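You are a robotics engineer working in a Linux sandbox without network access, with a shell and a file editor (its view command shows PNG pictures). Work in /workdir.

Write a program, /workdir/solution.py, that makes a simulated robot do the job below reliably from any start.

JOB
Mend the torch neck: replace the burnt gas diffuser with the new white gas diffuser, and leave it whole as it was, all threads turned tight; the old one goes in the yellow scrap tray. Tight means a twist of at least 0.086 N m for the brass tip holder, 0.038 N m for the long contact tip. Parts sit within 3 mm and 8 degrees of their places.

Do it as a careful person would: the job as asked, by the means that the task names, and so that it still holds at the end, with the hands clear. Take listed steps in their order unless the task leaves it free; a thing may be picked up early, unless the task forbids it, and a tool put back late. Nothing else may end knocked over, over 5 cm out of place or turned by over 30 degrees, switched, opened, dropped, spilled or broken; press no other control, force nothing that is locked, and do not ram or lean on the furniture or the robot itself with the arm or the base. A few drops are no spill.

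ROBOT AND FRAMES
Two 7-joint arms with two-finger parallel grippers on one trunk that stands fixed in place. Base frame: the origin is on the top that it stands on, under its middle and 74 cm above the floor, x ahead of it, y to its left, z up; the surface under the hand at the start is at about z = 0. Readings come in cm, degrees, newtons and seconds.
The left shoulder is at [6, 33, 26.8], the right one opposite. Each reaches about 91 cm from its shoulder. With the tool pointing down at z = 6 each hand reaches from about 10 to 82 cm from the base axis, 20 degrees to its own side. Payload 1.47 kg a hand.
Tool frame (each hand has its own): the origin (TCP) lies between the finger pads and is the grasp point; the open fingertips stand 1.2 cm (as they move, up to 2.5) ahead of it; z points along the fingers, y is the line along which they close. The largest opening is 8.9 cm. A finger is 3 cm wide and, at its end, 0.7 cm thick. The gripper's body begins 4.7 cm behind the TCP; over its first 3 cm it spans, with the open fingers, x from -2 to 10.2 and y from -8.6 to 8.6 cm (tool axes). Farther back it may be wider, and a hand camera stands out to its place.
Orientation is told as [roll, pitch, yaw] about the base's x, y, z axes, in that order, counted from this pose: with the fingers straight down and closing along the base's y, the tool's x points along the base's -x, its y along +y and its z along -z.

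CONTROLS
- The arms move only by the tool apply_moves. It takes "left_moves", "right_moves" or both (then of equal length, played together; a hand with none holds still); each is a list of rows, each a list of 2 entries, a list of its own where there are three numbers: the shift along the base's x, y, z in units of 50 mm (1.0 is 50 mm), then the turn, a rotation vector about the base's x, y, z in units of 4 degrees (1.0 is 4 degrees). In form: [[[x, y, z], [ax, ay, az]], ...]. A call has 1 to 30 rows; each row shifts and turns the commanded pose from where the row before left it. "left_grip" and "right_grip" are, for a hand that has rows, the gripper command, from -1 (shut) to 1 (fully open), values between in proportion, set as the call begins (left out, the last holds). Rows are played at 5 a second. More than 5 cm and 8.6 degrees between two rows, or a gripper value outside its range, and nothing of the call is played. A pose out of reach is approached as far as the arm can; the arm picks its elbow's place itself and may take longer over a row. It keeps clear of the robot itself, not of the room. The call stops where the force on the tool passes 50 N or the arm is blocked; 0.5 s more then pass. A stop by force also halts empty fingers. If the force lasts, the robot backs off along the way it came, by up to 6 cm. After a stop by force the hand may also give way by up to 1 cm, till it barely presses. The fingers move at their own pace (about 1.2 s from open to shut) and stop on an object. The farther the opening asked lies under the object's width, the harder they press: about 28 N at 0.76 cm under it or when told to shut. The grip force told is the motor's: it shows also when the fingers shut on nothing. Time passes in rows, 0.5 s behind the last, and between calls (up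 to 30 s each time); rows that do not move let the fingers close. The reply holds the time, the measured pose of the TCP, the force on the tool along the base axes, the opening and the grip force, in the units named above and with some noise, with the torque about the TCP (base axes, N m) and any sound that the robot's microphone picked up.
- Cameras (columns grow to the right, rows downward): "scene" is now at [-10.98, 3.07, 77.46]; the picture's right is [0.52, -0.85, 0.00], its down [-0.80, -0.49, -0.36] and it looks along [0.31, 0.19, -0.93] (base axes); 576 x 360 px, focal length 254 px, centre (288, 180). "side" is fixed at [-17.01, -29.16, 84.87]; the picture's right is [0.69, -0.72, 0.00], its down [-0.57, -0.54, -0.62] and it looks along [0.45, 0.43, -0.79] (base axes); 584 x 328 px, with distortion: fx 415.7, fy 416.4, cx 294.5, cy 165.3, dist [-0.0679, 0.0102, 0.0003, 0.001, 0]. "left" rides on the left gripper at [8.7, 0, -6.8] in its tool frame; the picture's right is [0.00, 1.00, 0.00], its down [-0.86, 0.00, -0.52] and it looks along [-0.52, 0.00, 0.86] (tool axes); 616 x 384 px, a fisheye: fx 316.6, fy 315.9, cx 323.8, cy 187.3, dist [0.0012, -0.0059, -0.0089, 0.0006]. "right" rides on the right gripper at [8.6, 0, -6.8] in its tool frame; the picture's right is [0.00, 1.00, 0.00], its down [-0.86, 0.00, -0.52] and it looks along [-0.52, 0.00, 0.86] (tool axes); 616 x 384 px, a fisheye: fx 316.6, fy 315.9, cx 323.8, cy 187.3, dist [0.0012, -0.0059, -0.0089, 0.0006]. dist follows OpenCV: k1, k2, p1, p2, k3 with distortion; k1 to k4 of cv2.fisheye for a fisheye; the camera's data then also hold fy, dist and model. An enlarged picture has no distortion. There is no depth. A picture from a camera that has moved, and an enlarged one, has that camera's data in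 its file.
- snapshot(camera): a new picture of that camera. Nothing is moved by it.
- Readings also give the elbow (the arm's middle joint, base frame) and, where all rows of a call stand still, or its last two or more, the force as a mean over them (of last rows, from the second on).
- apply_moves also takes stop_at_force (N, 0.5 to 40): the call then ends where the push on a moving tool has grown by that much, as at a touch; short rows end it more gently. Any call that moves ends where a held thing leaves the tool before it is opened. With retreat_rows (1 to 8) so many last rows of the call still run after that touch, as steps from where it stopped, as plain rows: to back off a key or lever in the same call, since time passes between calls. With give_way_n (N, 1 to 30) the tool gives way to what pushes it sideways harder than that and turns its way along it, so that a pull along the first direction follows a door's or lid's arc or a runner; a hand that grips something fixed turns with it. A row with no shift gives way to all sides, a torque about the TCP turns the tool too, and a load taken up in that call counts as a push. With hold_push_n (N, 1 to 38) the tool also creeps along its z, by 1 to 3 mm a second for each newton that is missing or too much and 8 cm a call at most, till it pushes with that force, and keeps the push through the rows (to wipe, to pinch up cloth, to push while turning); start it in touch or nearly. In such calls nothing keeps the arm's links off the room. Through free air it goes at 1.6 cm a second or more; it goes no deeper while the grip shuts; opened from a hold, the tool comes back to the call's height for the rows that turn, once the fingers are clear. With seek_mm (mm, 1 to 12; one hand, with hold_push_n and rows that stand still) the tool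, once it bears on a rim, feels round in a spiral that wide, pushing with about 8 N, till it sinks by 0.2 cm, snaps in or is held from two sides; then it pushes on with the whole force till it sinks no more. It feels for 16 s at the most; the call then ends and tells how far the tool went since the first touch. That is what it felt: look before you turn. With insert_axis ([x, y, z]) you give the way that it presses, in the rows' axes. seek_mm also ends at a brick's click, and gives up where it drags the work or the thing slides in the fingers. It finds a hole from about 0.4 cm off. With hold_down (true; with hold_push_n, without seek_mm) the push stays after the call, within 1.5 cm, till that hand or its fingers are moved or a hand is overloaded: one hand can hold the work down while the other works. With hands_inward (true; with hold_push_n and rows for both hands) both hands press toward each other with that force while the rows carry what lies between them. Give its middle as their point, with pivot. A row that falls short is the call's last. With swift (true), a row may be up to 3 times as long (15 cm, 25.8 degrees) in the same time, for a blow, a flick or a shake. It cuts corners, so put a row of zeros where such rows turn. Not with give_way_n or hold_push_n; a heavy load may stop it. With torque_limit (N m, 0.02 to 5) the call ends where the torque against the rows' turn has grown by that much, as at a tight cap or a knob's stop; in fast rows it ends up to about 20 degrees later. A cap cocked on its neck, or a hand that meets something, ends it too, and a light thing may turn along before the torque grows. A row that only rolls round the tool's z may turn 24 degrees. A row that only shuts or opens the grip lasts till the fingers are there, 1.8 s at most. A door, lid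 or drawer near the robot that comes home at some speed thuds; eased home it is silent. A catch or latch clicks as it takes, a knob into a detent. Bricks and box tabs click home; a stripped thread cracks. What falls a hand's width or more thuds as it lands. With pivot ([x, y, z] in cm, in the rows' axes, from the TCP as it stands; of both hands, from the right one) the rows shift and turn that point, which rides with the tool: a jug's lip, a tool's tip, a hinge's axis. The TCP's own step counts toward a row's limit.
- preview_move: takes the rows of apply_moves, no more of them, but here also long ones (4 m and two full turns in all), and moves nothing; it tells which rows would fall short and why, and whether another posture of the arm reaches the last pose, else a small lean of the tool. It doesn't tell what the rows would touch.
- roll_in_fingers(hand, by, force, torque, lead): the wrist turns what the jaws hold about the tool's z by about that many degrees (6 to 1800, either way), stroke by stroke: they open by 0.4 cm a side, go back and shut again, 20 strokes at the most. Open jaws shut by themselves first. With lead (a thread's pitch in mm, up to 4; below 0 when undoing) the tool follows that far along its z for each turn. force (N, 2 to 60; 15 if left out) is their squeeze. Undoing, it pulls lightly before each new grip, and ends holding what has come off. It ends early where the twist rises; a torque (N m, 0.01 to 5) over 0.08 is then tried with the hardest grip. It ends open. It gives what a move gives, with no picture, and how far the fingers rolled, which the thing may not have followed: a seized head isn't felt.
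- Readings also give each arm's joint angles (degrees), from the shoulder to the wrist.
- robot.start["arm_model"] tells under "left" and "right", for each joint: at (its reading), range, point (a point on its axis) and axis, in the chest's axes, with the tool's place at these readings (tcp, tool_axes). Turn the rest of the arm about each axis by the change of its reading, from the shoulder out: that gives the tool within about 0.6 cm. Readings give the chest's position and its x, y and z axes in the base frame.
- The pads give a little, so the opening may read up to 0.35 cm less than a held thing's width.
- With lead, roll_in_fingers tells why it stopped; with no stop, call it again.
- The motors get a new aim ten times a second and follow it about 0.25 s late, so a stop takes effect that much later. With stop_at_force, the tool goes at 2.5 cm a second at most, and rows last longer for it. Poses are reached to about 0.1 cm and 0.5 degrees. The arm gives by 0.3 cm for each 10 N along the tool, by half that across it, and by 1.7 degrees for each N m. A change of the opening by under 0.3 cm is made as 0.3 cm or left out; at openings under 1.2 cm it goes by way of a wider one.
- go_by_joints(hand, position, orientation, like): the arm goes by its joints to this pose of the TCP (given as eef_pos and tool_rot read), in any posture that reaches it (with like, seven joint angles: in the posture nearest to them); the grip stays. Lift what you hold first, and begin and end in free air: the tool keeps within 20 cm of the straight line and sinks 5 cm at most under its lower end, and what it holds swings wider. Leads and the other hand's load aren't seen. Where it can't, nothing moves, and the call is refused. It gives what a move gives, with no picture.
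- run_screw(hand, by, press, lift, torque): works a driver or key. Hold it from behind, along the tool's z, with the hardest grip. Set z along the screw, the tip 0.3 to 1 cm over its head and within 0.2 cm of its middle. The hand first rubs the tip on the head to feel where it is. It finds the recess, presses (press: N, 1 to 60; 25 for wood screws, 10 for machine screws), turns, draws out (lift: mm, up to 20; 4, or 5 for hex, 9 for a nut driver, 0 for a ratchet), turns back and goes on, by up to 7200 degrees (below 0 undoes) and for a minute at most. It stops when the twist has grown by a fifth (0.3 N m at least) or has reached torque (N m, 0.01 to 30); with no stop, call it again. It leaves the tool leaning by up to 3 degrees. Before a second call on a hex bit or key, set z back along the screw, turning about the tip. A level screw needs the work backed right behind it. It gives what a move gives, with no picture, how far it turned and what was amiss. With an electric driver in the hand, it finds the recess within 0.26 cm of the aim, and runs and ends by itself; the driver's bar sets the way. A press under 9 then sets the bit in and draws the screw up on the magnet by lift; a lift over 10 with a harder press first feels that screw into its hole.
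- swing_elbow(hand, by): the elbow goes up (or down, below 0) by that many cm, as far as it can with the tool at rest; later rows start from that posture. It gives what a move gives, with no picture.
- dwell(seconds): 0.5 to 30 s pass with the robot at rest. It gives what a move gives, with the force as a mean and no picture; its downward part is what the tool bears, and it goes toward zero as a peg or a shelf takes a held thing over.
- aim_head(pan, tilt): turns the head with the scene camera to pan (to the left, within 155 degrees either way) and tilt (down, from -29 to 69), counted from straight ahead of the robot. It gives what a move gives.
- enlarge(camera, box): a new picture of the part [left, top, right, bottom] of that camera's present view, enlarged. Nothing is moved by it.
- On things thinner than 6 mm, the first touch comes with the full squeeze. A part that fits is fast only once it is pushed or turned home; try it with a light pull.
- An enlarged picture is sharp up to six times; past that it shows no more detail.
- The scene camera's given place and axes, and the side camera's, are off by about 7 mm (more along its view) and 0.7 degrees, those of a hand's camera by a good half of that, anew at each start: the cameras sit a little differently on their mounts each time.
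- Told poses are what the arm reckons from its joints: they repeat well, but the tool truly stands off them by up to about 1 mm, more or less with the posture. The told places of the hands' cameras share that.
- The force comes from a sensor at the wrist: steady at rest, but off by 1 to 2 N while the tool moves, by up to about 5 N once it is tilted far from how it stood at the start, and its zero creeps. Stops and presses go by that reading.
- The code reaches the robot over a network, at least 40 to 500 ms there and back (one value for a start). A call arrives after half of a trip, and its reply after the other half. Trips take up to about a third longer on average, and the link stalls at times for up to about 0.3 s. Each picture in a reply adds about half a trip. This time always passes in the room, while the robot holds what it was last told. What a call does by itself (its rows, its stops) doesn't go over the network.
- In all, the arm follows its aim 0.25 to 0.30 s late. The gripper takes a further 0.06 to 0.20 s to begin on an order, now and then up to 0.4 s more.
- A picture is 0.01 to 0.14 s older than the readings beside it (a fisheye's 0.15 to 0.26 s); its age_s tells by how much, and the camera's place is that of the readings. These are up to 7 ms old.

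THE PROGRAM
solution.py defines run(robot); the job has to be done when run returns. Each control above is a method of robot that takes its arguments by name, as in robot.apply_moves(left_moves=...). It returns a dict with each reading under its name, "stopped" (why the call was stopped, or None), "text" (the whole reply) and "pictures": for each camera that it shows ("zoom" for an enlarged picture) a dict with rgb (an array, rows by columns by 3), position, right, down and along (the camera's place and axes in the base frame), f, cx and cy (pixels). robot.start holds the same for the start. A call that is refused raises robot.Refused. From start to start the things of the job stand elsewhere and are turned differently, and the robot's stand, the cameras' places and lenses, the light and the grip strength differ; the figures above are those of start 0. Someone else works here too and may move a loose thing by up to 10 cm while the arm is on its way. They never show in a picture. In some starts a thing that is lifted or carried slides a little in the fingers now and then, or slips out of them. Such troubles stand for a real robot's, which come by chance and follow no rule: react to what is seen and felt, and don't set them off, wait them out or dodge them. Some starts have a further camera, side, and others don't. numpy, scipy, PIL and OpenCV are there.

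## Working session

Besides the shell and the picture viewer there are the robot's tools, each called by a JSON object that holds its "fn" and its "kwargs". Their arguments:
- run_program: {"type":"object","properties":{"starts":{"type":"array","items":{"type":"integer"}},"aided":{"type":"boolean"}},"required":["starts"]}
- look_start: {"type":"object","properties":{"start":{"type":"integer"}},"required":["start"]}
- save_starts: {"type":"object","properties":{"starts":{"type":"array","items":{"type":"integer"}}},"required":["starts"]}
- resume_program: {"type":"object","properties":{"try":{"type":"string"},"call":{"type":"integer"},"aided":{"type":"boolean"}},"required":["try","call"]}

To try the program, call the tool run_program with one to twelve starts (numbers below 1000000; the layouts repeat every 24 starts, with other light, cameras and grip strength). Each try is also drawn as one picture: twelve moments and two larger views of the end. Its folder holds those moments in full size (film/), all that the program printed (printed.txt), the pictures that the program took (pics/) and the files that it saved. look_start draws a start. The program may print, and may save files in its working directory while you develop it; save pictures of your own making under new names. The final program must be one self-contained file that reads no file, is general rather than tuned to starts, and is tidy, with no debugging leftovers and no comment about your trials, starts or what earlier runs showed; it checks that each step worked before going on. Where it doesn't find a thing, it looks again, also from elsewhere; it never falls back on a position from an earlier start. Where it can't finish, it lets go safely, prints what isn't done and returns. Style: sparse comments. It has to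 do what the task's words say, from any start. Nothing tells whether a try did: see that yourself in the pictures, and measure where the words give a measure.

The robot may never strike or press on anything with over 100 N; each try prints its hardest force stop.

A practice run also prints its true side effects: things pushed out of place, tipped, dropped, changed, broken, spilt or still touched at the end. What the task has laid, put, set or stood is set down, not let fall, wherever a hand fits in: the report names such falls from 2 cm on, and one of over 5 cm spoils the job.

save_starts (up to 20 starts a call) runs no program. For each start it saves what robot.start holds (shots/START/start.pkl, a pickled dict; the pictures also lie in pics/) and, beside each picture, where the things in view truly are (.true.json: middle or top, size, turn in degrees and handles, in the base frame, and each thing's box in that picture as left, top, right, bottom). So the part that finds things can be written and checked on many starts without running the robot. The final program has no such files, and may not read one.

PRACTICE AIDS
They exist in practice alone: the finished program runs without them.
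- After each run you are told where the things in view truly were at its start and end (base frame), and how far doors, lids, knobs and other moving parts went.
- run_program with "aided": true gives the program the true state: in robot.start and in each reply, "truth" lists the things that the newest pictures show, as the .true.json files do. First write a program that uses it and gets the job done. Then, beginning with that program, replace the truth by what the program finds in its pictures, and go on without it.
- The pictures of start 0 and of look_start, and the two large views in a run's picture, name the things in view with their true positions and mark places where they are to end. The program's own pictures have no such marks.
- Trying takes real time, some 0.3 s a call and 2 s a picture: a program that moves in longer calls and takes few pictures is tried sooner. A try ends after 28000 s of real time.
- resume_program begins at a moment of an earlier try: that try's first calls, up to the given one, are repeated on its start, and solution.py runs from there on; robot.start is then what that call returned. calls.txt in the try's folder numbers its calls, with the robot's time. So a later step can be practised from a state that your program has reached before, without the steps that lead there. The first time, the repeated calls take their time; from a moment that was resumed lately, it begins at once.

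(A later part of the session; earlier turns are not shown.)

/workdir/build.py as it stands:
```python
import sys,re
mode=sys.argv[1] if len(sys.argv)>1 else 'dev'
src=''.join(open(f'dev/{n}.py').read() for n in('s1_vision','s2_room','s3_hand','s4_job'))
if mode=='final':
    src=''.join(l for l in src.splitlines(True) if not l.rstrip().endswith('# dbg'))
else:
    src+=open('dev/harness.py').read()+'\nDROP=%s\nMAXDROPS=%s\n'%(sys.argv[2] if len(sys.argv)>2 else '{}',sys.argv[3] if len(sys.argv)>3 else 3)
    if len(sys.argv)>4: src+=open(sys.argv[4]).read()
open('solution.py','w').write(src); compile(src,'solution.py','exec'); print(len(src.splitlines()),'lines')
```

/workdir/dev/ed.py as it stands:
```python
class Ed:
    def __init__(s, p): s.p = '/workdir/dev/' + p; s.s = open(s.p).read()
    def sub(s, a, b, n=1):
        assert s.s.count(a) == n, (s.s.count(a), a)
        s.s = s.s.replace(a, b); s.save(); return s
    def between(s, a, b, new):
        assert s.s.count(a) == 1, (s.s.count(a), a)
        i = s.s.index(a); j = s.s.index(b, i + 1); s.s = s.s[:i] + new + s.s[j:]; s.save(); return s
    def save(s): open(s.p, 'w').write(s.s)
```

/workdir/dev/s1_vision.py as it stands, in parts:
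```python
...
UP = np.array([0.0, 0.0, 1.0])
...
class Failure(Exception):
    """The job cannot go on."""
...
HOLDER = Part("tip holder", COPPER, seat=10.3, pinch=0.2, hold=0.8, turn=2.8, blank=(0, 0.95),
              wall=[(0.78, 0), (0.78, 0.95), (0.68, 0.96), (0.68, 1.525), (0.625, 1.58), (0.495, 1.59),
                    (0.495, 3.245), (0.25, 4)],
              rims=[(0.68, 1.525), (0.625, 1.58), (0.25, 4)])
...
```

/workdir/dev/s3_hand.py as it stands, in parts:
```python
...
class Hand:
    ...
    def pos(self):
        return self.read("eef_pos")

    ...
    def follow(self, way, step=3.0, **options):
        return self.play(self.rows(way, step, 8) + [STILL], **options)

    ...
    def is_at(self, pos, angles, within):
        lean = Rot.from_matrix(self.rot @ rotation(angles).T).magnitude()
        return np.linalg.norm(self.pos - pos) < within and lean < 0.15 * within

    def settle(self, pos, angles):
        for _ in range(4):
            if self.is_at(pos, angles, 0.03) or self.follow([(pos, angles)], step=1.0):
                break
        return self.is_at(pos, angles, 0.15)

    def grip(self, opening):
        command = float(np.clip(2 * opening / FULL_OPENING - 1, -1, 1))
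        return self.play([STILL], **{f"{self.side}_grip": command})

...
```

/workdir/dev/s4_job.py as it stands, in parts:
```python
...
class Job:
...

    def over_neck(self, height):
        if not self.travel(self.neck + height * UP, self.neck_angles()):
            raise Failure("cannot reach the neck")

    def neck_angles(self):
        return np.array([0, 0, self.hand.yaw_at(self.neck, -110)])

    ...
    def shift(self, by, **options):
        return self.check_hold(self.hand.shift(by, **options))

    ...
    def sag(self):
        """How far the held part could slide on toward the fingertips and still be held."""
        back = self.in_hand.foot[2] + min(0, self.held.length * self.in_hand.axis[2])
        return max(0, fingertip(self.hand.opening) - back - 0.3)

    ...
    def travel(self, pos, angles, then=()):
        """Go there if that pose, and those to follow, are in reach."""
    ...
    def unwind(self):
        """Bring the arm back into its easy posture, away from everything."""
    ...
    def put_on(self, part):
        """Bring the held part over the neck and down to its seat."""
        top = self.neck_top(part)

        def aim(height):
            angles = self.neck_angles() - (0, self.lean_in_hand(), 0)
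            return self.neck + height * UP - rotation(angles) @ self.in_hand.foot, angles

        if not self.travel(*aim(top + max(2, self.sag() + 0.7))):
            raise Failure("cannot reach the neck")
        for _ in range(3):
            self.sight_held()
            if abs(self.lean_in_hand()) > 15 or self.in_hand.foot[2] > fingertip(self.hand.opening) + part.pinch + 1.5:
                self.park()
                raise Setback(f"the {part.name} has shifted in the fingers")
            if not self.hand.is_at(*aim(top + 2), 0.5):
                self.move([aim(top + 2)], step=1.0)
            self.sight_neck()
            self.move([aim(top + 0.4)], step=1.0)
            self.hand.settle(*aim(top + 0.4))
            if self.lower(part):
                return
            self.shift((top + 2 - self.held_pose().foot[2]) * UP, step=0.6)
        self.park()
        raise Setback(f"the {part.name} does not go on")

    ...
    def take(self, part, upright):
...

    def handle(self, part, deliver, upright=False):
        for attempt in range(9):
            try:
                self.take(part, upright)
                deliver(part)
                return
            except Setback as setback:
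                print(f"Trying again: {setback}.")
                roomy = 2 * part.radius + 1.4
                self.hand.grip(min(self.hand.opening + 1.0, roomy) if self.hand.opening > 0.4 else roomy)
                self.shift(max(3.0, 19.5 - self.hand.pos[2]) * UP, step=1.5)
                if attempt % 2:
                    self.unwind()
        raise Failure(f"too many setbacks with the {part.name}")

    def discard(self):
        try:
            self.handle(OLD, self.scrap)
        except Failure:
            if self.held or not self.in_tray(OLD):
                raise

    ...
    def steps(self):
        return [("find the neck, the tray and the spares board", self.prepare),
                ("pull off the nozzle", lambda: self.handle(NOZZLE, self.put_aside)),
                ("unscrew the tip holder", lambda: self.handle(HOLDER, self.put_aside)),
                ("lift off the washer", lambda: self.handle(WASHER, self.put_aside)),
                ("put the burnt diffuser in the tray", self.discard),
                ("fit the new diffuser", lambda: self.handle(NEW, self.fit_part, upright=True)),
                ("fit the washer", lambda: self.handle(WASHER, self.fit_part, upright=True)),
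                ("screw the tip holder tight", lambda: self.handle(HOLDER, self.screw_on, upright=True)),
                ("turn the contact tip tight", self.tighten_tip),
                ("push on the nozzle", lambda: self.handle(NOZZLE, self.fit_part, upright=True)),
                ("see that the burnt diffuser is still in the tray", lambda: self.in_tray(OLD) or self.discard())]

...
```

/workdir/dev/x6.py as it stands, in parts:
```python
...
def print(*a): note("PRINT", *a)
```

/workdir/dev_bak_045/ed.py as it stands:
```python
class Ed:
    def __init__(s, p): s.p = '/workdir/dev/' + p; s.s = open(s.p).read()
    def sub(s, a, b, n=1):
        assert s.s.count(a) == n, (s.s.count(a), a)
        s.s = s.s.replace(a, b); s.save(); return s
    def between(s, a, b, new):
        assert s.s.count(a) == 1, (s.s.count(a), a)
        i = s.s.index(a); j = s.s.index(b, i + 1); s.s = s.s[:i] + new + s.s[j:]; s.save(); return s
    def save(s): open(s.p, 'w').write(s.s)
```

{"fn": "resume_program", "kwargs": {"try": "047_start3008", "call": 307}}

```text
start 3008: the program ran to its end; ended at 601 s after 9 calls; force stops 0; side effects: none; picture: runs/051_start3008/film.png
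truly, at the start (base frame, cm): white gas diffuser middle [27.2, 12.8, 1.9], turned -82.0 degrees; long contact tip middle [24.5, -2.0, 12.9], turned -90.0 degrees; push-on nozzle middle [24.5, -2.0, 10.5], turned -90.0 degrees; scrap tray top [23.1, -20.0, 0.4], turned -110.0 degrees; leaflet middle [46.5, 2.9, 12.8], turned -92.0 degrees; spares board middle [27.2, 12.8, 0.9], turned -82.0 degrees; torch neck stand middle [24.5, -2.0, 5.6], turned -90.0 degrees; contact tip box middle [53.5, 30.0, 1.4], turned -90.0 degrees; yellow scrap tray middle [23.1, -20.0, 1.4], turned -110.0 degrees; gas nozzle box middle [61.5, 30.0, 1.8], turned -90.0 degrees
truly, at the end (base frame, cm): white gas diffuser middle [24.5, -1.9, 8.7], turned -68.0 degrees; red insulating washer middle [24.5, -1.9, 10.0], turned -89.0 degrees; brass tip holder middle [24.5, -2.0, 11.1], turned 53.0 degrees; long contact tip middle [24.5, -2.0, 12.9], turned 53.0 degrees; push-on nozzle middle [38.1, -30.2, 4.0], turned -162.0 degrees; burnt gas diffuser middle [23.7, -19.7, 1.4], turned -131.0 degrees; scrap tray top [23.1, -20.0, 0.4], turned -110.0 degrees; torch neck stand middle [24.5, -2.0, 5.6], turned -90.0 degrees; spares board middle [27.2, 12.8, 0.9], turned -82.0 degrees; leaflet middle [46.5, 2.9, 12.8], turned -92.0 degrees; yellow scrap tray middle [23.1, -20.0, 1.4], turned -110.0 degrees; blanket weight middle [32.4, 68.5, 2.3], turned -90.0 degrees; blanket weight middle [25.1, 69.3, 2.3], turned -90.0 degrees; blanket weight middle [17.9, 68.5, 2.3], turned -90.0 degrees; weight rack middle [21.5, 77.5, 0.9], turned -90.0 degrees; orange spatter blanket middle [24.5, 48.9, 2.3], its own corners [[22.6, 50.0, 0.1], [19.7, 35.6, 2.7], [24.0, 47.9, 6.7], [31.9, 64.5, 0.6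]], 24% lying open
[[-175.0, 175.0], [-116.0, 118.0], [-175.0, 175.0], [-3.0, 181.0], [-175.0, 175.0], [-95.0, 178.0], [-175.0, 175.0]]
[0.   0.07 0.05] [ -0.3  -0.4 -11. ] [-83.6  17.8 143.4 145.8 -14.3  49.7 -98.4] None
[-0.03 -0.06 -0.08] [  0.2   0.2 -11. ] [-83.6  18.3 143.  146.4 -14.2  49.1 -98.8] None
[-0.02  0.08  0.04] [ -0.3   0.2 -11. ] [-83.3  17.7 142.9 145.7 -13.8  49.8 -98.9] None
[ 0.05 -0.07  0.03] [  0.2  -0.3 -11. ] [-83.7  18.4 143.2 146.4 -14.8  49.2 -98.3] None
[-0.04 -0.04 -0.07] [  0.2   0.2 -11. ] [-83.4  18.3 142.8 146.4 -14.3  49.1 -98.7] None
[-0.01  0.07  0.02] [ -0.3   0.2 -11. ] [-83.1  17.8 142.7 145.7 -13.9  49.8 -98.8] None
[ 0.03 -0.05  0.02] [  0.2  -0.3 -11. ] [-83.4  18.4 143.  146.4 -14.9  49.2 -98.1] None
[ 0.02  0.   -0.07] [ -0.3   0.2 -11. ] [-83.   17.8 142.5 145.8 -14.   49.6 -98.8] None
every row is in reach
```

```bash
cd /workdir && cp final_v1.py solution.py; cat dev/harness.py
```

```text
import pickle, builtins, random, traceback
np.set_printoptions(precision=3, suppress=True, linewidth=200)
TRUTH = {}
NAMES = {"nozzle": "push-on nozzle", "tip holder": "brass tip holder", "washer": "red insulating washer",
         "burnt diffuser": "burnt gas diffuser", "new diffuser": "white gas diffuser"}
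STATE = dict(pics=0, drops=0, t=0)
def fmt(a):
    if isinstance(a, Pose): return f"{a.foot.round(2)}^{a.axis.round(2)}"
    return f"{a:.2f}" if isinstance(a, (float, np.floating)) else str(a)
def note(*a):
    line = " ".join(map(fmt, a))
    with open("log.txt", "a") as f: f.write(f"[{STATE['pics']:3d}] " + line + "\n")
    if line.startswith("!!!"): builtins.print(line[:200])
def print(*a):
    note("PRINT", *a); builtins.print(*a)
class Spy:
    def __init__(s, robot):
        s.r = robot; s.start = robot.start; s.Refused = robot.Refused; s.last = robot.start
        s.rng = random.Random(); s.armed = None; s.seen = set()
    def __getattr__(s, name):
        def call(**kw):
            if name == "apply_moves" and DROP: 
                r = s.maybe_drop(kw)
                if r: return r
            r = getattr(s.r, name)(**kw)
            if "right_eef_pos" in r:
                a, b = s.last["right_joint angles"], r["right_joint angles"]
                if a[5] * b[5] < 0 or abs(a[0] - b[0]) > 100: note("FLIP", name, s.last["right_eef_pos"], s.last["right_tool_rot"], a, "->", r["right_eef_pos"], r["right_tool_rot"], b)
                s.last = r
            for t in r.get("truth") or []: TRUTH[t["name"]] = t
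            if name in ("snapshot", "enlarge"): STATE["pics"] += 1
            heard = [l for l in r.get("text", "").split("\n") if l.startswith("heard")]
            if heard: note("   ", heard)
            if name == "swing_elbow": note("   elbow", r[kw["hand"] + "_elbow"], r[kw["hand"] + "_joint angles"])
            return r
        return call
    def maybe_drop(s, kw):
        rows, job = kw.get("right_moves"), STATE.get("job")
        if not rows or len(rows) < 6 or job is None or not job.held or "stop_at_force" in kw: return None
        if np.hypot(*np.sum([r[0] for r in rows], 0)[:2]) < 1.5 and not s.rng.random() < DROP.get("vertical", 0): return None
        if STATE["drops"] >= MAXDROPS or s.rng.random() > DROP.get(job.held.name, 0): return None
        k = s.rng.randrange(1, len(rows) - 1); STATE["drops"] += 1
        r = s.r.apply_moves(right_moves=rows[:k])
        if r["stopped"]: return r
        s.r.apply_moves(right_moves=rows[k:k + 2], right_grip=float((r["right_grip_width"] + .7) / 4.45 - 1))
        r = s.r.apply_moves(right_moves=[STILL], right_grip=-1)
        note("INJECTED DROP", job.held.name, r["right_eef_pos"], r["right_grip_width"])
        return r
def spy(robot):
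    s = Spy(robot); init = Job.__init__
    def hook(self, r): init(self, r); STATE["job"] = self
    Job.__init__ = hook
    return s
def true_foot(part):
    t = TRUTH.get(NAMES[part.name])
    return t
def check_held(job):
    t = true_foot(job.held)
    if t:
        p = job.held_pose(); c = p.foot + p.axis * (0.8 if job.held is HOLDER else job.held.length / 2)
        note("   held-vs-truth", (c - t["centre"]).round(2), "tilt", t["tilt"], round(float(job.lean_in_hand()), 1))
def check_found(part, pose):
    t = true_foot(part)
    if t:
        c = pose.foot + pose.axis * (0.8 if part is HOLDER else part.length / 2); e = c - t["centre"]
        tilt = np.degrees(np.arccos(np.clip(pose.axis[2], -1, 1)))
        note("!!! FOUND WRONG" if np.linalg.norm(e) > .35 else "   found", part.name, t["centre"], e.round(2), "tilt", t["tilt"], round(tilt))
def final_report(job):
    job.visit((24, job.neck[1] - 8)) if job.neck is not None else None
    job.look()
    if all(n in TRUTH for n in ("torch neck stand", "long contact tip", "yellow scrap tray", *NAMES.values())):
        S = np.array(TRUTH["torch neck stand"]["centre"]); out = []
        for n, z in (("push-on nozzle", 10.5), ("brass tip holder", 11.1), ("long contact tip", 12.85), ("red insulating washer", 10), ("white gas diffuser", 8.7)):
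            t = TRUTH[n]; e = np.array(t["centre"]) - [S[0], S[1], z]
            if np.abs(e).max() > .11 or 2 < t["tilt"] < 178: out.append((n, e.round(1).tolist(), t["tilt"]))
        d = np.array(TRUTH["burnt gas diffuser"]["centre"]) - TRUTH["yellow scrap tray"]["centre"]
        print("CHECK", out or "ok", d.round(1), "t", job.hand.reading["time_s"], "pics", STATE["pics"], "drops", STATE["drops"])
_look = Job.look
def look(self, points=None):
    view = _look(self, points)
    with open("looks.pkl", "ab") as f:
        pickle.dump(dict(n=STATE["pics"], pos=self.hand.pos, rot=self.hand.rot, opening=self.hand.opening, mount=self.mount, neck=self.neck,
                         truth={k: (v["centre"], v["tilt"], v["yaw"]) for k, v in TRUTH.items() if k in NAMES.values()}), f)
    return view
Job.look = look
```

```bash
cd /workdir && python3 - <<'E'
import sys; sys.path.insert(0,'dev')
from ed import Ed
e=Ed('s3_hand.py')
e.sub('''        for _ in range(4):
            if self.is_at(pos, angles, 0.03) or self.follow([(pos, angles)], step=1.0):
                break
        return self.is_at(pos, angles, 0.15)
''','''        for within in (0.03, 0.03, 0.04, 0.05, 0.07, 0.09, 0.12):
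            if self.is_at(pos, angles, within) or self.follow([(pos, angles)], step=1.0):
                break
        return self.is_at(pos, angles, 0.2)
''')
e=Ed('s4_job.py')
e.sub('''    def over_neck(self, height):
        if not self.travel(self.neck + height * UP, self.neck_angles()):
            raise Failure("cannot reach the neck")
''','''    def approach_neck(self, pos, angles):
        if not self.travel(pos, angles):
            self.unwind()
            if not self.travel(pos, angles):
                raise Failure("cannot reach the neck")

    def over_neck(self, height):
        self.approach_neck(self.neck + height * UP, self.neck_angles())
''')
e.sub('''        if not self.travel(*aim(top + max(2, self.sag() + 0.7))):
            raise Failure("cannot reach the neck")
''','''        self.approach_neck(*aim(top + max(2, self.sag() + 0.7)))
''')
e.between('''    def handle(self, part, deliver, upright=False):''','''    def discard(self):''','''    def persist(self, part, work):
        """Do that work on the part, backing off and starting it afresh after each setback."""
        for attempt in range(9):
            try:
                return work()
            except Setback as setback:
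                print(f"Trying again: {setback}.")
                roomy = 2 * part.radius + 1.4
                self.hand.grip(min(self.hand.opening + 1.0, roomy) if self.hand.opening > 0.4 else roomy)
                self.shift(max(3.0, 19.5 - self.hand.pos[2]) * UP, step=1.5)
                if attempt % 2:
                    self.unwind()
        raise Failure(f"too many setbacks with the {part.name}")

    def handle(self, part, deliver, upright=False):
        def work():
            self.take(part, upright)
            deliver(part)

        self.persist(part, work)

''')
e.sub('''("turn the contact tip tight", self.tighten_tip),''','''("turn the contact tip tight", lambda: self.persist(HOLDER, self.tighten_tip)),''')
E
grep -h "Stopped:" runs/0[2-4]*/printed.txt | cut -d. -f1 | sort | uniq -c; grep -n "raise Failure" dev/s*.py; grep -c "travel stopped" runs/04[0-6]*/log.txt | grep -v ":0"; grep -h "tip twist" runs/04[1-6]*/log.txt | awk '{print $(NF-1)}' | sort | uniq -c
```

```text
      1 Stopped: cannot find the blue stand or the spares board or the yellow tray
      4 Stopped: cannot find the nozzle
      1 Stopped: cannot find the tip holder
      1 Stopped: cannot get the fingers round the tip holder
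      2 Stopped: cannot see the nozzle on the neck
      1 Stopped: too many indices for array: array is 0-dimensional, but 1 were indexed
      2 Stopped: too many setbacks with the new diffuser
      1 Stopped: too many setbacks with the nozzle
dev/s4_job.py:71:        raise Failure("cannot find the " + " or the ".join(s.name for s in self.room.slabs if s.centre is None))
dev/s4_job.py:107:            raise Failure("cannot see the nozzle on the neck")
dev/s4_job.py:195:                raise Failure("cannot reach the neck")
dev/s4_job.py:280:            raise Failure(f"cannot find the {part.name}")
dev/s4_job.py:610:        raise Failure(f"no room to set the {self.held.name} down")
dev/s4_job.py:694:        raise Failure("the tip holder does not come loose")
dev/s4_job.py:798:        raise Failure("the contact tip does not come tight")
dev/s4_job.py:810:        raise Failure("cannot reach into the tray")
dev/s4_job.py:846:        raise Failure(f"too many setbacks with the {part.name}")
      2 0.03
      5 0.04
      7 0.05
      8 0.06
      7 0.07
      4 0.08
      2 0.09
      2 0.10
```

```bash
cd /workdir && python3 build.py final && awk 'length>120' solution.py; grep -n "note(\|dbg\|truth\|open(\|spy\|traceback" solution.py; cp solution.py final_v4.py
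```

```text
1522 lines
```

{"fn": "run_program", "kwargs": {"starts": [3008,3012,3013,3014,3015,3016,3017,3018,3019,3020,3021,3022]}}

```text
start 3008: the program ran to its end; ended at 631 s after 332 calls; force stops 0; side effects: none; picture: runs/052_start3008/film.png
truly, at the start (base frame, cm): white gas diffuser middle [27.2, 12.8, 1.9], turned -82.0 degrees; long contact tip middle [24.5, -2.0, 12.9], turned -90.0 degrees; push-on nozzle middle [24.5, -2.0, 10.5], turned -90.0 degrees; scrap tray top [23.1, -20.0, 0.4], turned -110.0 degrees; leaflet middle [46.5, 2.9, 12.8], turned -92.0 degrees; spares board middle [27.2, 12.8, 0.9], turned -82.0 degrees; torch neck stand middle [24.5, -2.0, 5.6], turned -90.0 degrees; contact tip box middle [53.5, 30.0, 1.4], turned -90.0 degrees; yellow scrap tray middle [23.1, -20.0, 1.4], turned -110.0 degrees; gas nozzle box middle [61.5, 30.0, 1.8], turned -90.0 degrees
truly, at the end (base frame, cm): white gas diffuser middle [24.6, -2.0, 8.7], turned -68.0 degrees; brass tip holder middle [24.5, -2.0, 11.1], turned -34.0 degrees; long contact tip middle [24.5, -2.0, 12.9], turned -34.0 degrees; push-on nozzle middle [24.5, -2.0, 10.5], turned -86.0 degrees; burnt gas diffuser middle [23.6, -19.7, 1.4], turned -132.0 degrees; scrap tray top [23.1, -20.0, 0.4], turned -110.0 degrees; yellow scrap tray middle [23.1, -20.0, 1.4], turned -110.0 degrees; torch neck stand middle [24.5, -2.0, 5.6], turned -90.0 degrees; blanket weight middle [32.4, 68.5, 2.3], turned -90.0 degrees; leaflet middle [46.5, 2.9, 12.8], turned -92.0 degrees; blanket weight middle [25.1, 69.3, 2.3], turned -90.0 degrees; blanket weight middle [17.9, 68.5, 2.3], turned -90.0 degrees; weight rack middle [21.5, 77.5, 0.9], turned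 -90.0 degrees; orange spatter blanket middle [24.5, 48.9, 2.3], its own corners [[22.6, 50.0, 0.1], [19.7, 35.6, 2.7], [24.0, 47.9, 6.7], [31.9, 64.5, 0.6]], 24% lying open; spares board middle [27.2, 12.8, 0.9], turned -82.0 degrees; blanket weight middle [10.6, 69.3, 2.3], turned -90.0 degrees
Done: the new diffuser is in the neck and the burnt one in the tray.

start 3012: the program ran to its end; ended at 666 s after 357 calls; force stops 0; side effects: none; picture: runs/052_start3012/film.png
truly, at the start (base frame, cm): white gas diffuser middle [22.5, 21.2, 1.9], turned -101.0 degrees; long contact tip middle [24.5, 3.0, 12.9], turned -90.0 degrees; push-on nozzle middle [24.5, 3.0, 10.5], turned -90.0 degrees; scrap tray top [23.4, -13.5, 0.4], turned -111.0 degrees; leaflet middle [44.6, -0.3, 12.8], turned -98.0 degrees; yellow scrap tray middle [23.4, -13.5, 1.4], turned -111.0 degrees; torch neck stand middle [24.5, 3.0, 5.6], turned -90.0 degrees; spares board middle [22.5, 21.2, 0.9], turned -101.0 degrees
truly, at the end (base frame, cm): white gas diffuser middle [24.5, 3.1, 8.7], turned -91.0 degrees; long contact tip middle [24.5, 3.0, 12.9], turned -66.0 degrees; push-on nozzle middle [24.5, 3.1, 10.5], turned -118.0 degrees; burnt gas diffuser middle [23.4, -13.6, 1.4], turned -125.0 degrees; scrap tray top [23.4, -13.5, 0.4], turned -111.0 degrees; yellow scrap tray middle [23.4, -13.5, 1.4], turned -111.0 degrees; leaflet middle [44.6, -0.3, 12.8], turned -98.0 degrees; torch neck stand middle [24.5, 3.0, 5.6], turned -90.0 degrees; blanket weight middle [32.4, 73.5, 2.3], turned -90.0 degrees; blanket weight middle [25.1, 74.3, 2.3], turned -90.0 degrees; orange spatter blanket middle [24.5, 53.9, 2.3], its own corners [[22.6, 55.0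, 0.1], [19.7, 40.6, 2.7], [24.0, 52.9, 6.7], [31.9, 69.5, 0.6]], 24% lying open; blanket weight middle [17.9, 73.5, 2.3], turned -90.0 degrees; weight rack middle [21.5, 82.5, 0.9], turned -90.0 degrees; blanket weight middle [10.6, 74.3, 2.3], turned -90.0 degrees
Done: the new diffuser is in the neck and the burnt one in the tray.

start 3013: the program ran to its end; ended at 607 s after 315 calls; force stops 0; side effects: none; picture: runs/052_start3013/film.png
truly, at the start (base frame, cm): white gas diffuser middle [22.1, 13.8, 1.9], turned -91.0 degrees; long contact tip middle [24.5, -2.0, 12.9], turned -90.0 degrees; push-on nozzle middle [24.5, -2.0, 10.5], turned -90.0 degrees; scrap tray top [23.3, -19.4, 0.4], turned -123.0 degrees; leaflet middle [44.4, 0.9, 12.8], turned -84.0 degrees; yellow scrap tray middle [23.3, -19.4, 1.4], turned -123.0 degrees; spares board middle [22.1, 13.8, 0.9], turned -91.0 degrees; torch neck stand middle [24.5, -2.0, 5.6], turned -90.0 degrees; contact tip box middle [53.5, 30.0, 1.4], turned -90.0 degrees
truly, at the end (base frame, cm): white gas diffuser middle [24.6, -2.0, 8.7], turned -84.0 degrees; red insulating washer middle [24.5, -1.9, 10.0], turned -89.0 degrees; brass tip holder middle [24.5, -2.0, 11.1], turned -39.0 degrees; long contact tip middle [24.5, -2.0, 12.9], turned -39.0 degrees; push-on nozzle middle [24.5, -2.0, 10.5], turned -87.0 degrees; burnt gas diffuser middle [23.4, -19.5, 1.4], turned -130.0 degrees; scrap tray top [23.3, -19.4, 0.4], turned -123.0 degrees; yellow scrap tray middle [23.3, -19.4, 1.4], turned -123.0 degrees; torch neck stand middle [24.5, -2.0, 5.6], turned -90.0 degrees; leaflet middle [44.4, 0.9, 12.8], turned -84.0 degrees; blanket weight middle [32.3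, 68.5, 2.3], turned -90.0 degrees; blanket weight middle [25.1, 69.3, 2.3], turned -90.0 degrees; blanket weight middle [17.8, 68.5, 2.3], turned -90.0 degrees; weight rack middle [21.5, 77.5, 0.9], turned -90.0 degrees; orange spatter blanket middle [24.5, 48.9, 2.3], its own corners [[22.6, 50.0, 0.1], [19.7, 35.6, 2.7], [24.0, 47.9, 6.7], [31.9, 64.5, 0.6]], 24% lying open; spares board middle [22.1, 13.8, 0.9], turned -91.0 degrees
Done: the new diffuser is in the neck and the burnt one in the tray.

start 3014: the program ran to its end; ended at 696 s after 329 calls; force stops 0; side effects: none; picture: runs/052_start3014/film.png
truly, at the start (base frame, cm): white gas diffuser middle [24.9, 17.1, 1.9], turned -66.0 degrees; long contact tip middle [24.5, -2.0, 12.9], turned -90.0 degrees; push-on nozzle middle [24.5, -2.0, 10.5], turned -90.0 degrees; scrap tray top [25.6, -24.8, 0.4], turned -88.0 degrees; leaflet middle [46.9, 0.0, 12.8], turned -99.0 degrees; yellow scrap tray middle [25.6, -24.8, 1.4], turned -88.0 degrees; spares board middle [24.9, 17.1, 0.9], turned -66.0 degrees; torch neck stand middle [24.5, -2.0, 5.6], turned -90.0 degrees; contact tip box middle [53.5, 30.0, 1.4], turned -90.0 degrees
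truly, at the end (base frame, cm): white gas diffuser middle [24.5, -2.1, 8.7], turned -56.0 degrees; long contact tip middle [24.5, -2.0, 12.9], turned -9.0 degrees; push-on nozzle middle [24.5, -2.0, 10.5], turned -117.0 degrees; burnt gas diffuser middle [26.4, -24.8, 1.4], turned -146.0 degrees; scrap tray top [25.6, -24.8, 0.4], turned -88.0 degrees; yellow scrap tray middle [25.6, -24.8, 1.4], turned -88.0 degrees; torch neck stand middle [24.5, -2.0, 5.6], turned -90.0 degrees; leaflet middle [46.9, 0.0, 12.8], turned -99.0 degrees; blanket weight middle [32.3, 68.5, 2.3], turned -90.0 degrees; blanket weight middle [25.1, 69.3, 2.3], turned -90.0 degrees; blanket weight middle [17.8, 68.5, 2.3], turned -90.0 degrees; weight rack middle [21.5, 77.5, 0.9], turned -90.0 degrees; orange spatter blanket middle [24.5, 48.9, 2.3], its own corners [[22.6, 50.0, 0.1], [19.7, 35.6, 2.7], [24.0, 47.9, 6.7], [31.9, 64.5, 0.6]], 24% lying open; blanket weight middle [10.6, 69.3, 2.3], turned -90.0 degrees
Done: the new diffuser is in the neck and the burnt one in the tray.

start 3015: the program ran to its end; ended at 629 s after 338 calls; force stops 0; side effects: none; picture: runs/052_start3015/film.png
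truly, at the start (base frame, cm): white gas diffuser middle [23.4, 16.0, 1.9], turned -115.0 degrees; long contact tip middle [24.5, -2.0, 12.9], turned -90.0 degrees; push-on nozzle middle [24.5, -2.0, 10.5], turned -90.0 degrees; scrap tray top [23.3, -20.2, 0.4], turned -87.0 degrees; leaflet middle [49.8, -4.6, 12.8], turned -73.0 degrees; yellow scrap tray middle [23.3, -20.2, 1.4], turned -87.0 degrees; spares board middle [23.4, 16.0, 0.9], turned -115.0 degrees; torch neck stand middle [24.5, -2.0, 5.6], turned -90.0 degrees
truly, at the end (base frame, cm): white gas diffuser middle [24.6, -2.0, 8.7], turned -106.0 degrees; long contact tip middle [24.5, -2.0, 12.9], turned -39.0 degrees; push-on nozzle middle [24.5, -2.0, 10.5], turned -86.0 degrees; burnt gas diffuser middle [23.7, -19.9, 1.4], turned -132.0 degrees; scrap tray top [23.3, -20.2, 0.4], turned -87.0 degrees; yellow scrap tray middle [23.3, -20.2, 1.4], turned -87.0 degrees; torch neck stand middle [24.5, -2.0, 5.6], turned -90.0 degrees; leaflet middle [49.8, -4.6, 12.8], turned -73.0 degrees; blanket weight middle [32.3, 68.5, 2.3], turned -90.0 degrees; blanket weight middle [25.1, 69.3, 2.3], turned -90.0 degrees; blanket weight middle [17.8, 68.5, 2.3], turned -90.0 degrees; weight rack middle [21.5, 77.5, 0.9], turned -90.0 degrees; orange spatter blanket middle [24.5, 48.9, 2.3], its own corners [[22.6, 50.0, 0.1], [19.7, 35.6, 2.7], [24.0, 47.9, 6.7], [31.9, 64.5, 0.6]], 24% lying open; blanket weight middle [10.6, 69.3, 2.3], turned -90.0 degrees; spares board middle [23.4, 16.0, 0.9], turned -115.0 degrees
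Done: the new diffuser is in the neck and the burnt one in the tray.

start 3016: the program ran to its end; ended at 747 s after 329 calls; force stops 0; side effects: none; picture: runs/052_start3016/film.png
truly, at the start (base frame, cm): white gas diffuser middle [26.1, 15.2, 1.9], turned -111.0 degrees; long contact tip middle [24.5, -2.0, 12.9], turned -90.0 degrees; push-on nozzle middle [24.5, -2.0, 10.5], turned -90.0 degrees; scrap tray top [23.0, -16.2, 0.4], turned -93.0 degrees; leaflet middle [48.9, -1.9, 12.8], turned -94.0 degrees; spares board middle [26.1, 15.2, 0.9], turned -111.0 degrees; torch neck stand middle [24.5, -2.0, 5.6], turned -90.0 degrees; yellow scrap tray middle [23.0, -16.2, 1.4], turned -93.0 degrees; contact tip box middle [53.5, 30.0, 1.4], turned -90.0 degrees
truly, at the end (base frame, cm): white gas diffuser middle [24.6, -2.0, 8.7], turned -100.0 degrees; long contact tip middle [24.5, -2.0, 12.9], turned -10.0 degrees; push-on nozzle middle [24.5, -2.0, 10.5], turned -87.0 degrees; burnt gas diffuser middle [23.0, -16.4, 1.4], turned -124.0 degrees; scrap tray top [23.0, -16.2, 0.4], turned -93.0 degrees; yellow scrap tray middle [23.0, -16.2, 1.4], turned -93.0 degrees; torch neck stand middle [24.5, -2.0, 5.6], turned -90.0 degrees; leaflet middle [48.9, -1.9, 12.8], turned -94.0 degrees; blanket weight middle [32.3, 68.5, 2.3], turned -90.0 degrees; blanket weight middle [25.1, 69.3, 2.3], turned -90.0 degrees; blanket weight middle [17.8, 68.5, 2.3], turned -90.0 degrees; weight rack middle [21.5, 77.5, 0.9], turned -90.0 degrees; orange spatter blanket middle [24.5, 48.9, 2.3], its own corners [[22.6, 50.0, 0.1], [19.7, 35.6, 2.7], [24.0, 47.9, 6.7], [31.9, 64.5, 0.6]], 24% lying open; spares board middle [26.1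, 15.2, 0.9], turned -111.0 degrees; blanket weight middle [10.6, 69.3, 2.3], turned -90.0 degrees
Done: the new diffuser is in the neck and the burnt one in the tray.

start 3017: the program ran to its end; ended at 664 s after 309 calls; force stops 0; side effects: none; picture: runs/052_start3017/film.png
truly, at the start (base frame, cm): white gas diffuser middle [22.1, 12.8, 1.9], turned -94.0 degrees; long contact tip middle [24.5, -2.0, 12.9], turned -90.0 degrees; push-on nozzle middle [24.5, -2.0, 10.5], turned -90.0 degrees; scrap tray top [22.6, -19.7, 0.4], turned -99.0 degrees; leaflet middle [45.8, -5.1, 12.8], turned -80.0 degrees; yellow scrap tray middle [22.6, -19.7, 1.4], turned -99.0 degrees; spares board middle [22.1, 12.8, 0.9], turned -94.0 degrees; torch neck stand middle [24.5, -2.0, 5.6], turned -90.0 degrees; contact tip box middle [53.5, 30.0, 1.4], turned -90.0 degrees
truly, at the end (base frame, cm): white gas diffuser middle [24.5, -2.0, 8.7], turned -85.0 degrees; red insulating washer middle [24.5, -1.9, 10.0], turned -88.0 degrees; brass tip holder middle [24.5, -2.0, 11.1], turned -39.0 degrees; long contact tip middle [24.5, -2.0, 12.9], turned -39.0 degrees; push-on nozzle middle [24.5, -2.0, 10.5], turned -87.0 degrees; burnt gas diffuser middle [23.4, -19.4, 1.4], turned -130.0 degrees; scrap tray top [22.6, -19.7, 0.4], turned -99.0 degrees; yellow scrap tray middle [22.6, -19.7, 1.4], turned -99.0 degrees; torch neck stand middle [24.5, -2.0, 5.6], turned -90.0 degrees; leaflet middle [45.8, -5.1, 12.8], turned -80.0 degrees; blanket weight middle [32.3, 68.5, 2.3], turned -90.0 degrees; blanket weight middle [25.1, 69.3, 2.3], turned -90.0 degrees; blanket weight middle [17.8, 68.5, 2.3], turned -90.0 degrees; weight rack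 middle [21.5, 77.5, 0.9], turned -90.0 degrees; orange spatter blanket middle [24.5, 48.9, 2.3], its own corners [[22.6, 50.0, 0.1], [19.7, 35.6, 2.7], [24.0, 47.9, 6.7], [31.9, 64.5, 0.6]], 24% lying open; spares board middle [22.1, 12.7, 0.9], turned -94.0 degrees
Done: the new diffuser is in the neck and the burnt one in the tray.

start 3018: the program ran to its end; ended at 672 s after 317 calls; force stops 0; side effects: none; picture: runs/052_start3018/film.png
truly, at the start (base frame, cm): white gas diffuser middle [22.3, 15.4, 1.9], turned -63.0 degrees; long contact tip middle [24.5, -2.0, 12.9], turned -90.0 degrees; push-on nozzle middle [24.5, -2.0, 10.5], turned -90.0 degrees; scrap tray top [23.6, -20.6, 0.4], turned -114.0 degrees; leaflet middle [44.1, 2.9, 12.8], turned -90.0 degrees; yellow scrap tray middle [23.6, -20.6, 1.4], turned -114.0 degrees; spares board middle [22.3, 15.4, 0.9], turned -63.0 degrees; torch neck stand middle [24.5, -2.0, 5.6], turned -90.0 degrees; contact tip box middle [53.5, 30.0, 1.4], turned -90.0 degrees
truly, at the end (base frame, cm): white gas diffuser middle [24.5, -2.0, 8.7], turned -55.0 degrees; long contact tip middle [24.5, -2.0, 12.9], turned -40.0 degrees; push-on nozzle middle [24.5, -2.0, 10.5], turned -86.0 degrees; burnt gas diffuser middle [24.1, -20.5, 1.4], turned -133.0 degrees; scrap tray top [23.6, -20.6, 0.4], turned -114.0 degrees; yellow scrap tray middle [23.6, -20.6, 1.4], turned -114.0 degrees; torch neck stand middle [24.5, -2.0, 5.6], turned -90.0 degrees; leaflet middle [44.1, 2.9, 12.8], turned -90.0 degrees; blanket weight middle [32.4, 68.5, 2.3], turned -90.0 degrees; blanket weight middle [25.1, 69.3, 2.3], turned -90.0 degrees; blanket weight middle [17.9, 68.5, 2.3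], turned -90.0 degrees; weight rack middle [21.5, 77.5, 0.9], turned -90.0 degrees; orange spatter blanket middle [24.5, 48.9, 2.3], its own corners [[22.6, 50.0, 0.1], [19.7, 35.6, 2.7], [24.0, 47.9, 6.7], [31.9, 64.5, 0.6]], 24% lying open; spares board middle [22.3, 15.4, 0.9], turned -63.0 degrees
Done: the new diffuser is in the neck and the burnt one in the tray.

start 3019: the program ran to its end; ended at 682 s after 349 calls; force stops 0; side effects: none; picture: runs/052_start3019/film.png
truly, at the start (base frame, cm): white gas diffuser middle [25.1, 13.6, 1.9], turned -95.0 degrees; long contact tip middle [24.5, -2.0, 12.9], turned -90.0 degrees; push-on nozzle middle [24.5, -2.0, 10.5], turned -90.0 degrees; scrap tray top [24.0, -21.7, 0.4], turned -52.0 degrees; leaflet middle [47.8, -6.7, 12.8], turned -83.0 degrees; contact tip box middle [53.5, 30.0, 1.4], turned -90.0 degrees; yellow scrap tray middle [24.0, -21.7, 1.4], turned -52.0 degrees; gas nozzle box middle [61.5, 30.0, 1.8], turned -90.0 degrees; spares board middle [25.1, 13.6, 0.9], turned -95.0 degrees; torch neck stand middle [24.5, -2.0, 5.6], turned -90.0 degrees; drive roller box middle [69.5, 30.0, 1.6], turned -90.0 degrees
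truly, at the end (base frame, cm): white gas diffuser middle [24.5, -2.0, 8.7], turned -84.0 degrees; long contact tip middle [24.5, -2.0, 12.9], turned -80.0 degrees; push-on nozzle middle [24.5, -2.0, 10.5], turned -87.0 degrees; burnt gas diffuser middle [24.7, -21.4, 1.4], turned -137.0 degrees; scrap tray top [24.0, -21.7, 0.4], turned -52.0 degrees; yellow scrap tray middle [24.0, -21.7, 1.4], turned -52.0 degrees; torch neck stand middle [24.5, -2.0, 5.6], turned -90.0 degrees; leaflet middle [47.8, -6.7, 12.8], turned -83.0 degrees; blanket weight middle [32.3, 68.5, 2.3], turned -90.0 degrees; blanket weight middle [25.1, 69.3, 2.3], turned -90.0 degrees; weight rack middle [21.5, 77.5, 0.9], turned -90.0 degrees; orange spatter blanket middle [24.5, 48.9, 2.3], its own corners [[22.6, 50.0, 0.1], [19.7, 35.6, 2.7], [24.0, 47.9, 6.7], [31.9, 64.5, 0.6]], 24% lying open; spares board middle [25.1, 13.6, 0.9], turned -95.0 degrees
Done: the new diffuser is in the neck and the burnt one in the tray.

start 3020: the program ran to its end; ended at 686 s after 350 calls; force stops 0; side effects: none; picture: runs/052_start3020/film.png
truly, at the start (base frame, cm): white gas diffuser middle [26.6, 16.5, 1.9], turned -101.0 degrees; long contact tip middle [24.5, -2.0, 12.9], turned -90.0 degrees; push-on nozzle middle [24.5, -2.0, 10.5], turned -90.0 degrees; scrap tray top [26.1, -22.8, 0.4], turned -85.0 degrees; leaflet middle [47.1, -1.8, 12.8], turned -86.0 degrees; yellow scrap tray middle [26.1, -22.8, 1.4], turned -85.0 degrees; spares board middle [26.6, 16.5, 0.9], turned -101.0 degrees; torch neck stand middle [24.5, -2.0, 5.6], turned -90.0 degrees
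truly, at the end (base frame, cm): white gas diffuser middle [24.6, -2.0, 8.7], turned -89.0 degrees; long contact tip middle [24.5, -2.0, 12.9], turned -52.0 degrees; push-on nozzle middle [24.5, -2.0, 10.5], turned -86.0 degrees; burnt gas diffuser middle [26.1, -22.8, 1.4], turned -142.0 degrees; scrap tray top [26.1, -22.8, 0.4], turned -85.0 degrees; yellow scrap tray middle [26.1, -22.8, 1.4], turned -85.0 degrees; torch neck stand middle [24.5, -2.0, 5.6], turned -90.0 degrees; leaflet middle [47.1, -1.8, 12.8], turned -86.0 degrees; blanket weight middle [32.4, 68.5, 2.3], turned -90.0 degrees; blanket weight middle [25.1, 69.3, 2.3], turned -90.0 degrees; blanket weight middle [17.9, 68.5, 2.3], turned -90.0 degrees; weight rack middle [21.5, 77.5, 0.9], turned -90.0 degrees; orange spatter blanket middle [24.5, 48.9, 2.3], its own corners [[22.6, 50.0, 0.1], [19.7, 35.6, 2.7], [24.0, 47.9, 6.7], [31.9, 64.5, 0.6]], 24% lying open; blanket weight middle [10.6, 69.3, 2.3], turned -90.0 degrees
Trying again: the nozzle has shifted in the fingers.
Done: the new diffuser is in the neck and the burnt one in the tray.

start 3021: the program ran to its end; ended at 912 s after 500 calls; force stops 0; side effects: none; picture: runs/052_start3021/film.png
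truly, at the start (base frame, cm): white gas diffuser middle [28.4, 26.5, 1.9], turned -95.0 degrees; long contact tip middle [24.5, 8.0, 12.9], turned -90.0 degrees; push-on nozzle middle [24.5, 8.0, 10.5], turned -90.0 degrees; scrap tray top [24.0, -11.3, 0.4], turned -75.0 degrees; leaflet middle [49.3, 9.0, 12.8], turned -95.0 degrees; spares board middle [28.4, 26.5, 0.9], turned -95.0 degrees; yellow scrap tray middle [24.0, -11.3, 1.4], turned -75.0 degrees; contact tip box middle [53.5, 40.0, 1.4], turned -90.0 degrees
truly, at the end (base frame, cm): white gas diffuser middle [24.5, 8.1, 8.7], turned -80.0 degrees; long contact tip middle [24.5, 8.0, 12.9], turned -77.0 degrees; push-on nozzle middle [24.5, 8.0, 10.5], turned 101.0 degrees; burnt gas diffuser middle [24.0, -11.5, 1.4], turned -125.0 degrees; scrap tray top [24.0, -11.3, 0.4], turned -75.0 degrees; yellow scrap tray middle [24.0, -11.3, 1.4], turned -75.0 degrees; torch neck stand middle [24.5, 8.0, 5.6], turned -90.0 degrees; orange spatter blanket middle [24.4, 58.9, 2.3], its own corners [[22.6, 60.0, 0.1], [19.7, 45.6, 2.7], [24.0, 57.9, 6.7], [31.9, 74.5, 0.6]], 24% lying open; leaflet middle [49.3, 9.0, 12.8], turned -95.0 degrees; blanket weight middle [32.3, 78.5, 2.3], turned -90.0 degrees; blanket weight middle [25.1, 79.3, 2.3], turned -90.0 degrees; blanket weight middle [17.8, 78.5, 2.3], turned -90.0 degrees
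Trying again: the nozzle slipped out of the fingers.
Trying again: the washer slipped out of the fingers.
Trying again: the washer slipped out of the fingers.
Done: the new diffuser is in the neck and the burnt one in the tray.

start 3022: the program ran to its end; ended at 680 s after 314 calls; force stops 0; side effects: none; picture: runs/052_start3022/film.png
truly, at the start (base frame, cm): white gas diffuser middle [26.8, 11.9, 1.9], turned -93.0 degrees; long contact tip middle [24.5, -7.0, 12.9], turned -90.0 degrees; push-on nozzle middle [24.5, -7.0, 10.5], turned -90.0 degrees; scrap tray top [23.6, -28.3, 0.4], turned -82.0 degrees; leaflet middle [49.3, -11.7, 12.8], turned -96.0 degrees; contact tip box middle [53.5, 25.0, 1.4], turned -90.0 degrees; gas nozzle box middle [61.5, 25.0, 1.8], turned -90.0 degrees; yellow scrap tray middle [23.6, -28.3, 1.4], turned -82.0 degrees; drive roller box middle [69.5, 25.0, 1.6], turned -90.0 degrees; spares board middle [26.8, 11.9, 0.9], turned -93.0 degrees
truly, at the end (base frame, cm): white gas diffuser middle [24.6, -7.0, 8.7], turned -85.0 degrees; long contact tip middle [24.5, -7.0, 12.9], turned -43.0 degrees; push-on nozzle middle [24.5, -7.0, 10.5], turned -90.0 degrees; burnt gas diffuser middle [25.8, -27.5, 1.4], turned 121.0 degrees; scrap tray top [23.6, -28.3, 0.4], turned -82.0 degrees; yellow scrap tray middle [23.6, -28.3, 1.4], turned -82.0 degrees; torch neck stand middle [24.5, -7.0, 5.6], turned -90.0 degrees; leaflet middle [49.3, -11.7, 12.8], turned -96.0 degrees; blanket weight middle [32.4, 63.5, 2.3], turned -90.0 degrees; blanket weight middle [25.1, 64.3, 2.3], turned -90.0 degrees; blanket weight middle [17.9, 63.5, 2.3], turned -90.0 degrees; weight rack middle [21.5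, 72.5, 0.9], turned -90.0 degrees; blanket weight middle [10.6, 64.3, 2.3], turned -90.0 degrees; orange spatter blanket middle [24.5, 43.9, 2.3], its own corners [[22.6, 45.0, 0.1], [19.7, 30.6, 2.7], [24.0, 42.9, 6.7], [31.9, 59.5, 0.6]], 24% lying open
Done: the new diffuser is in the neck and the burnt one in the tray.
```

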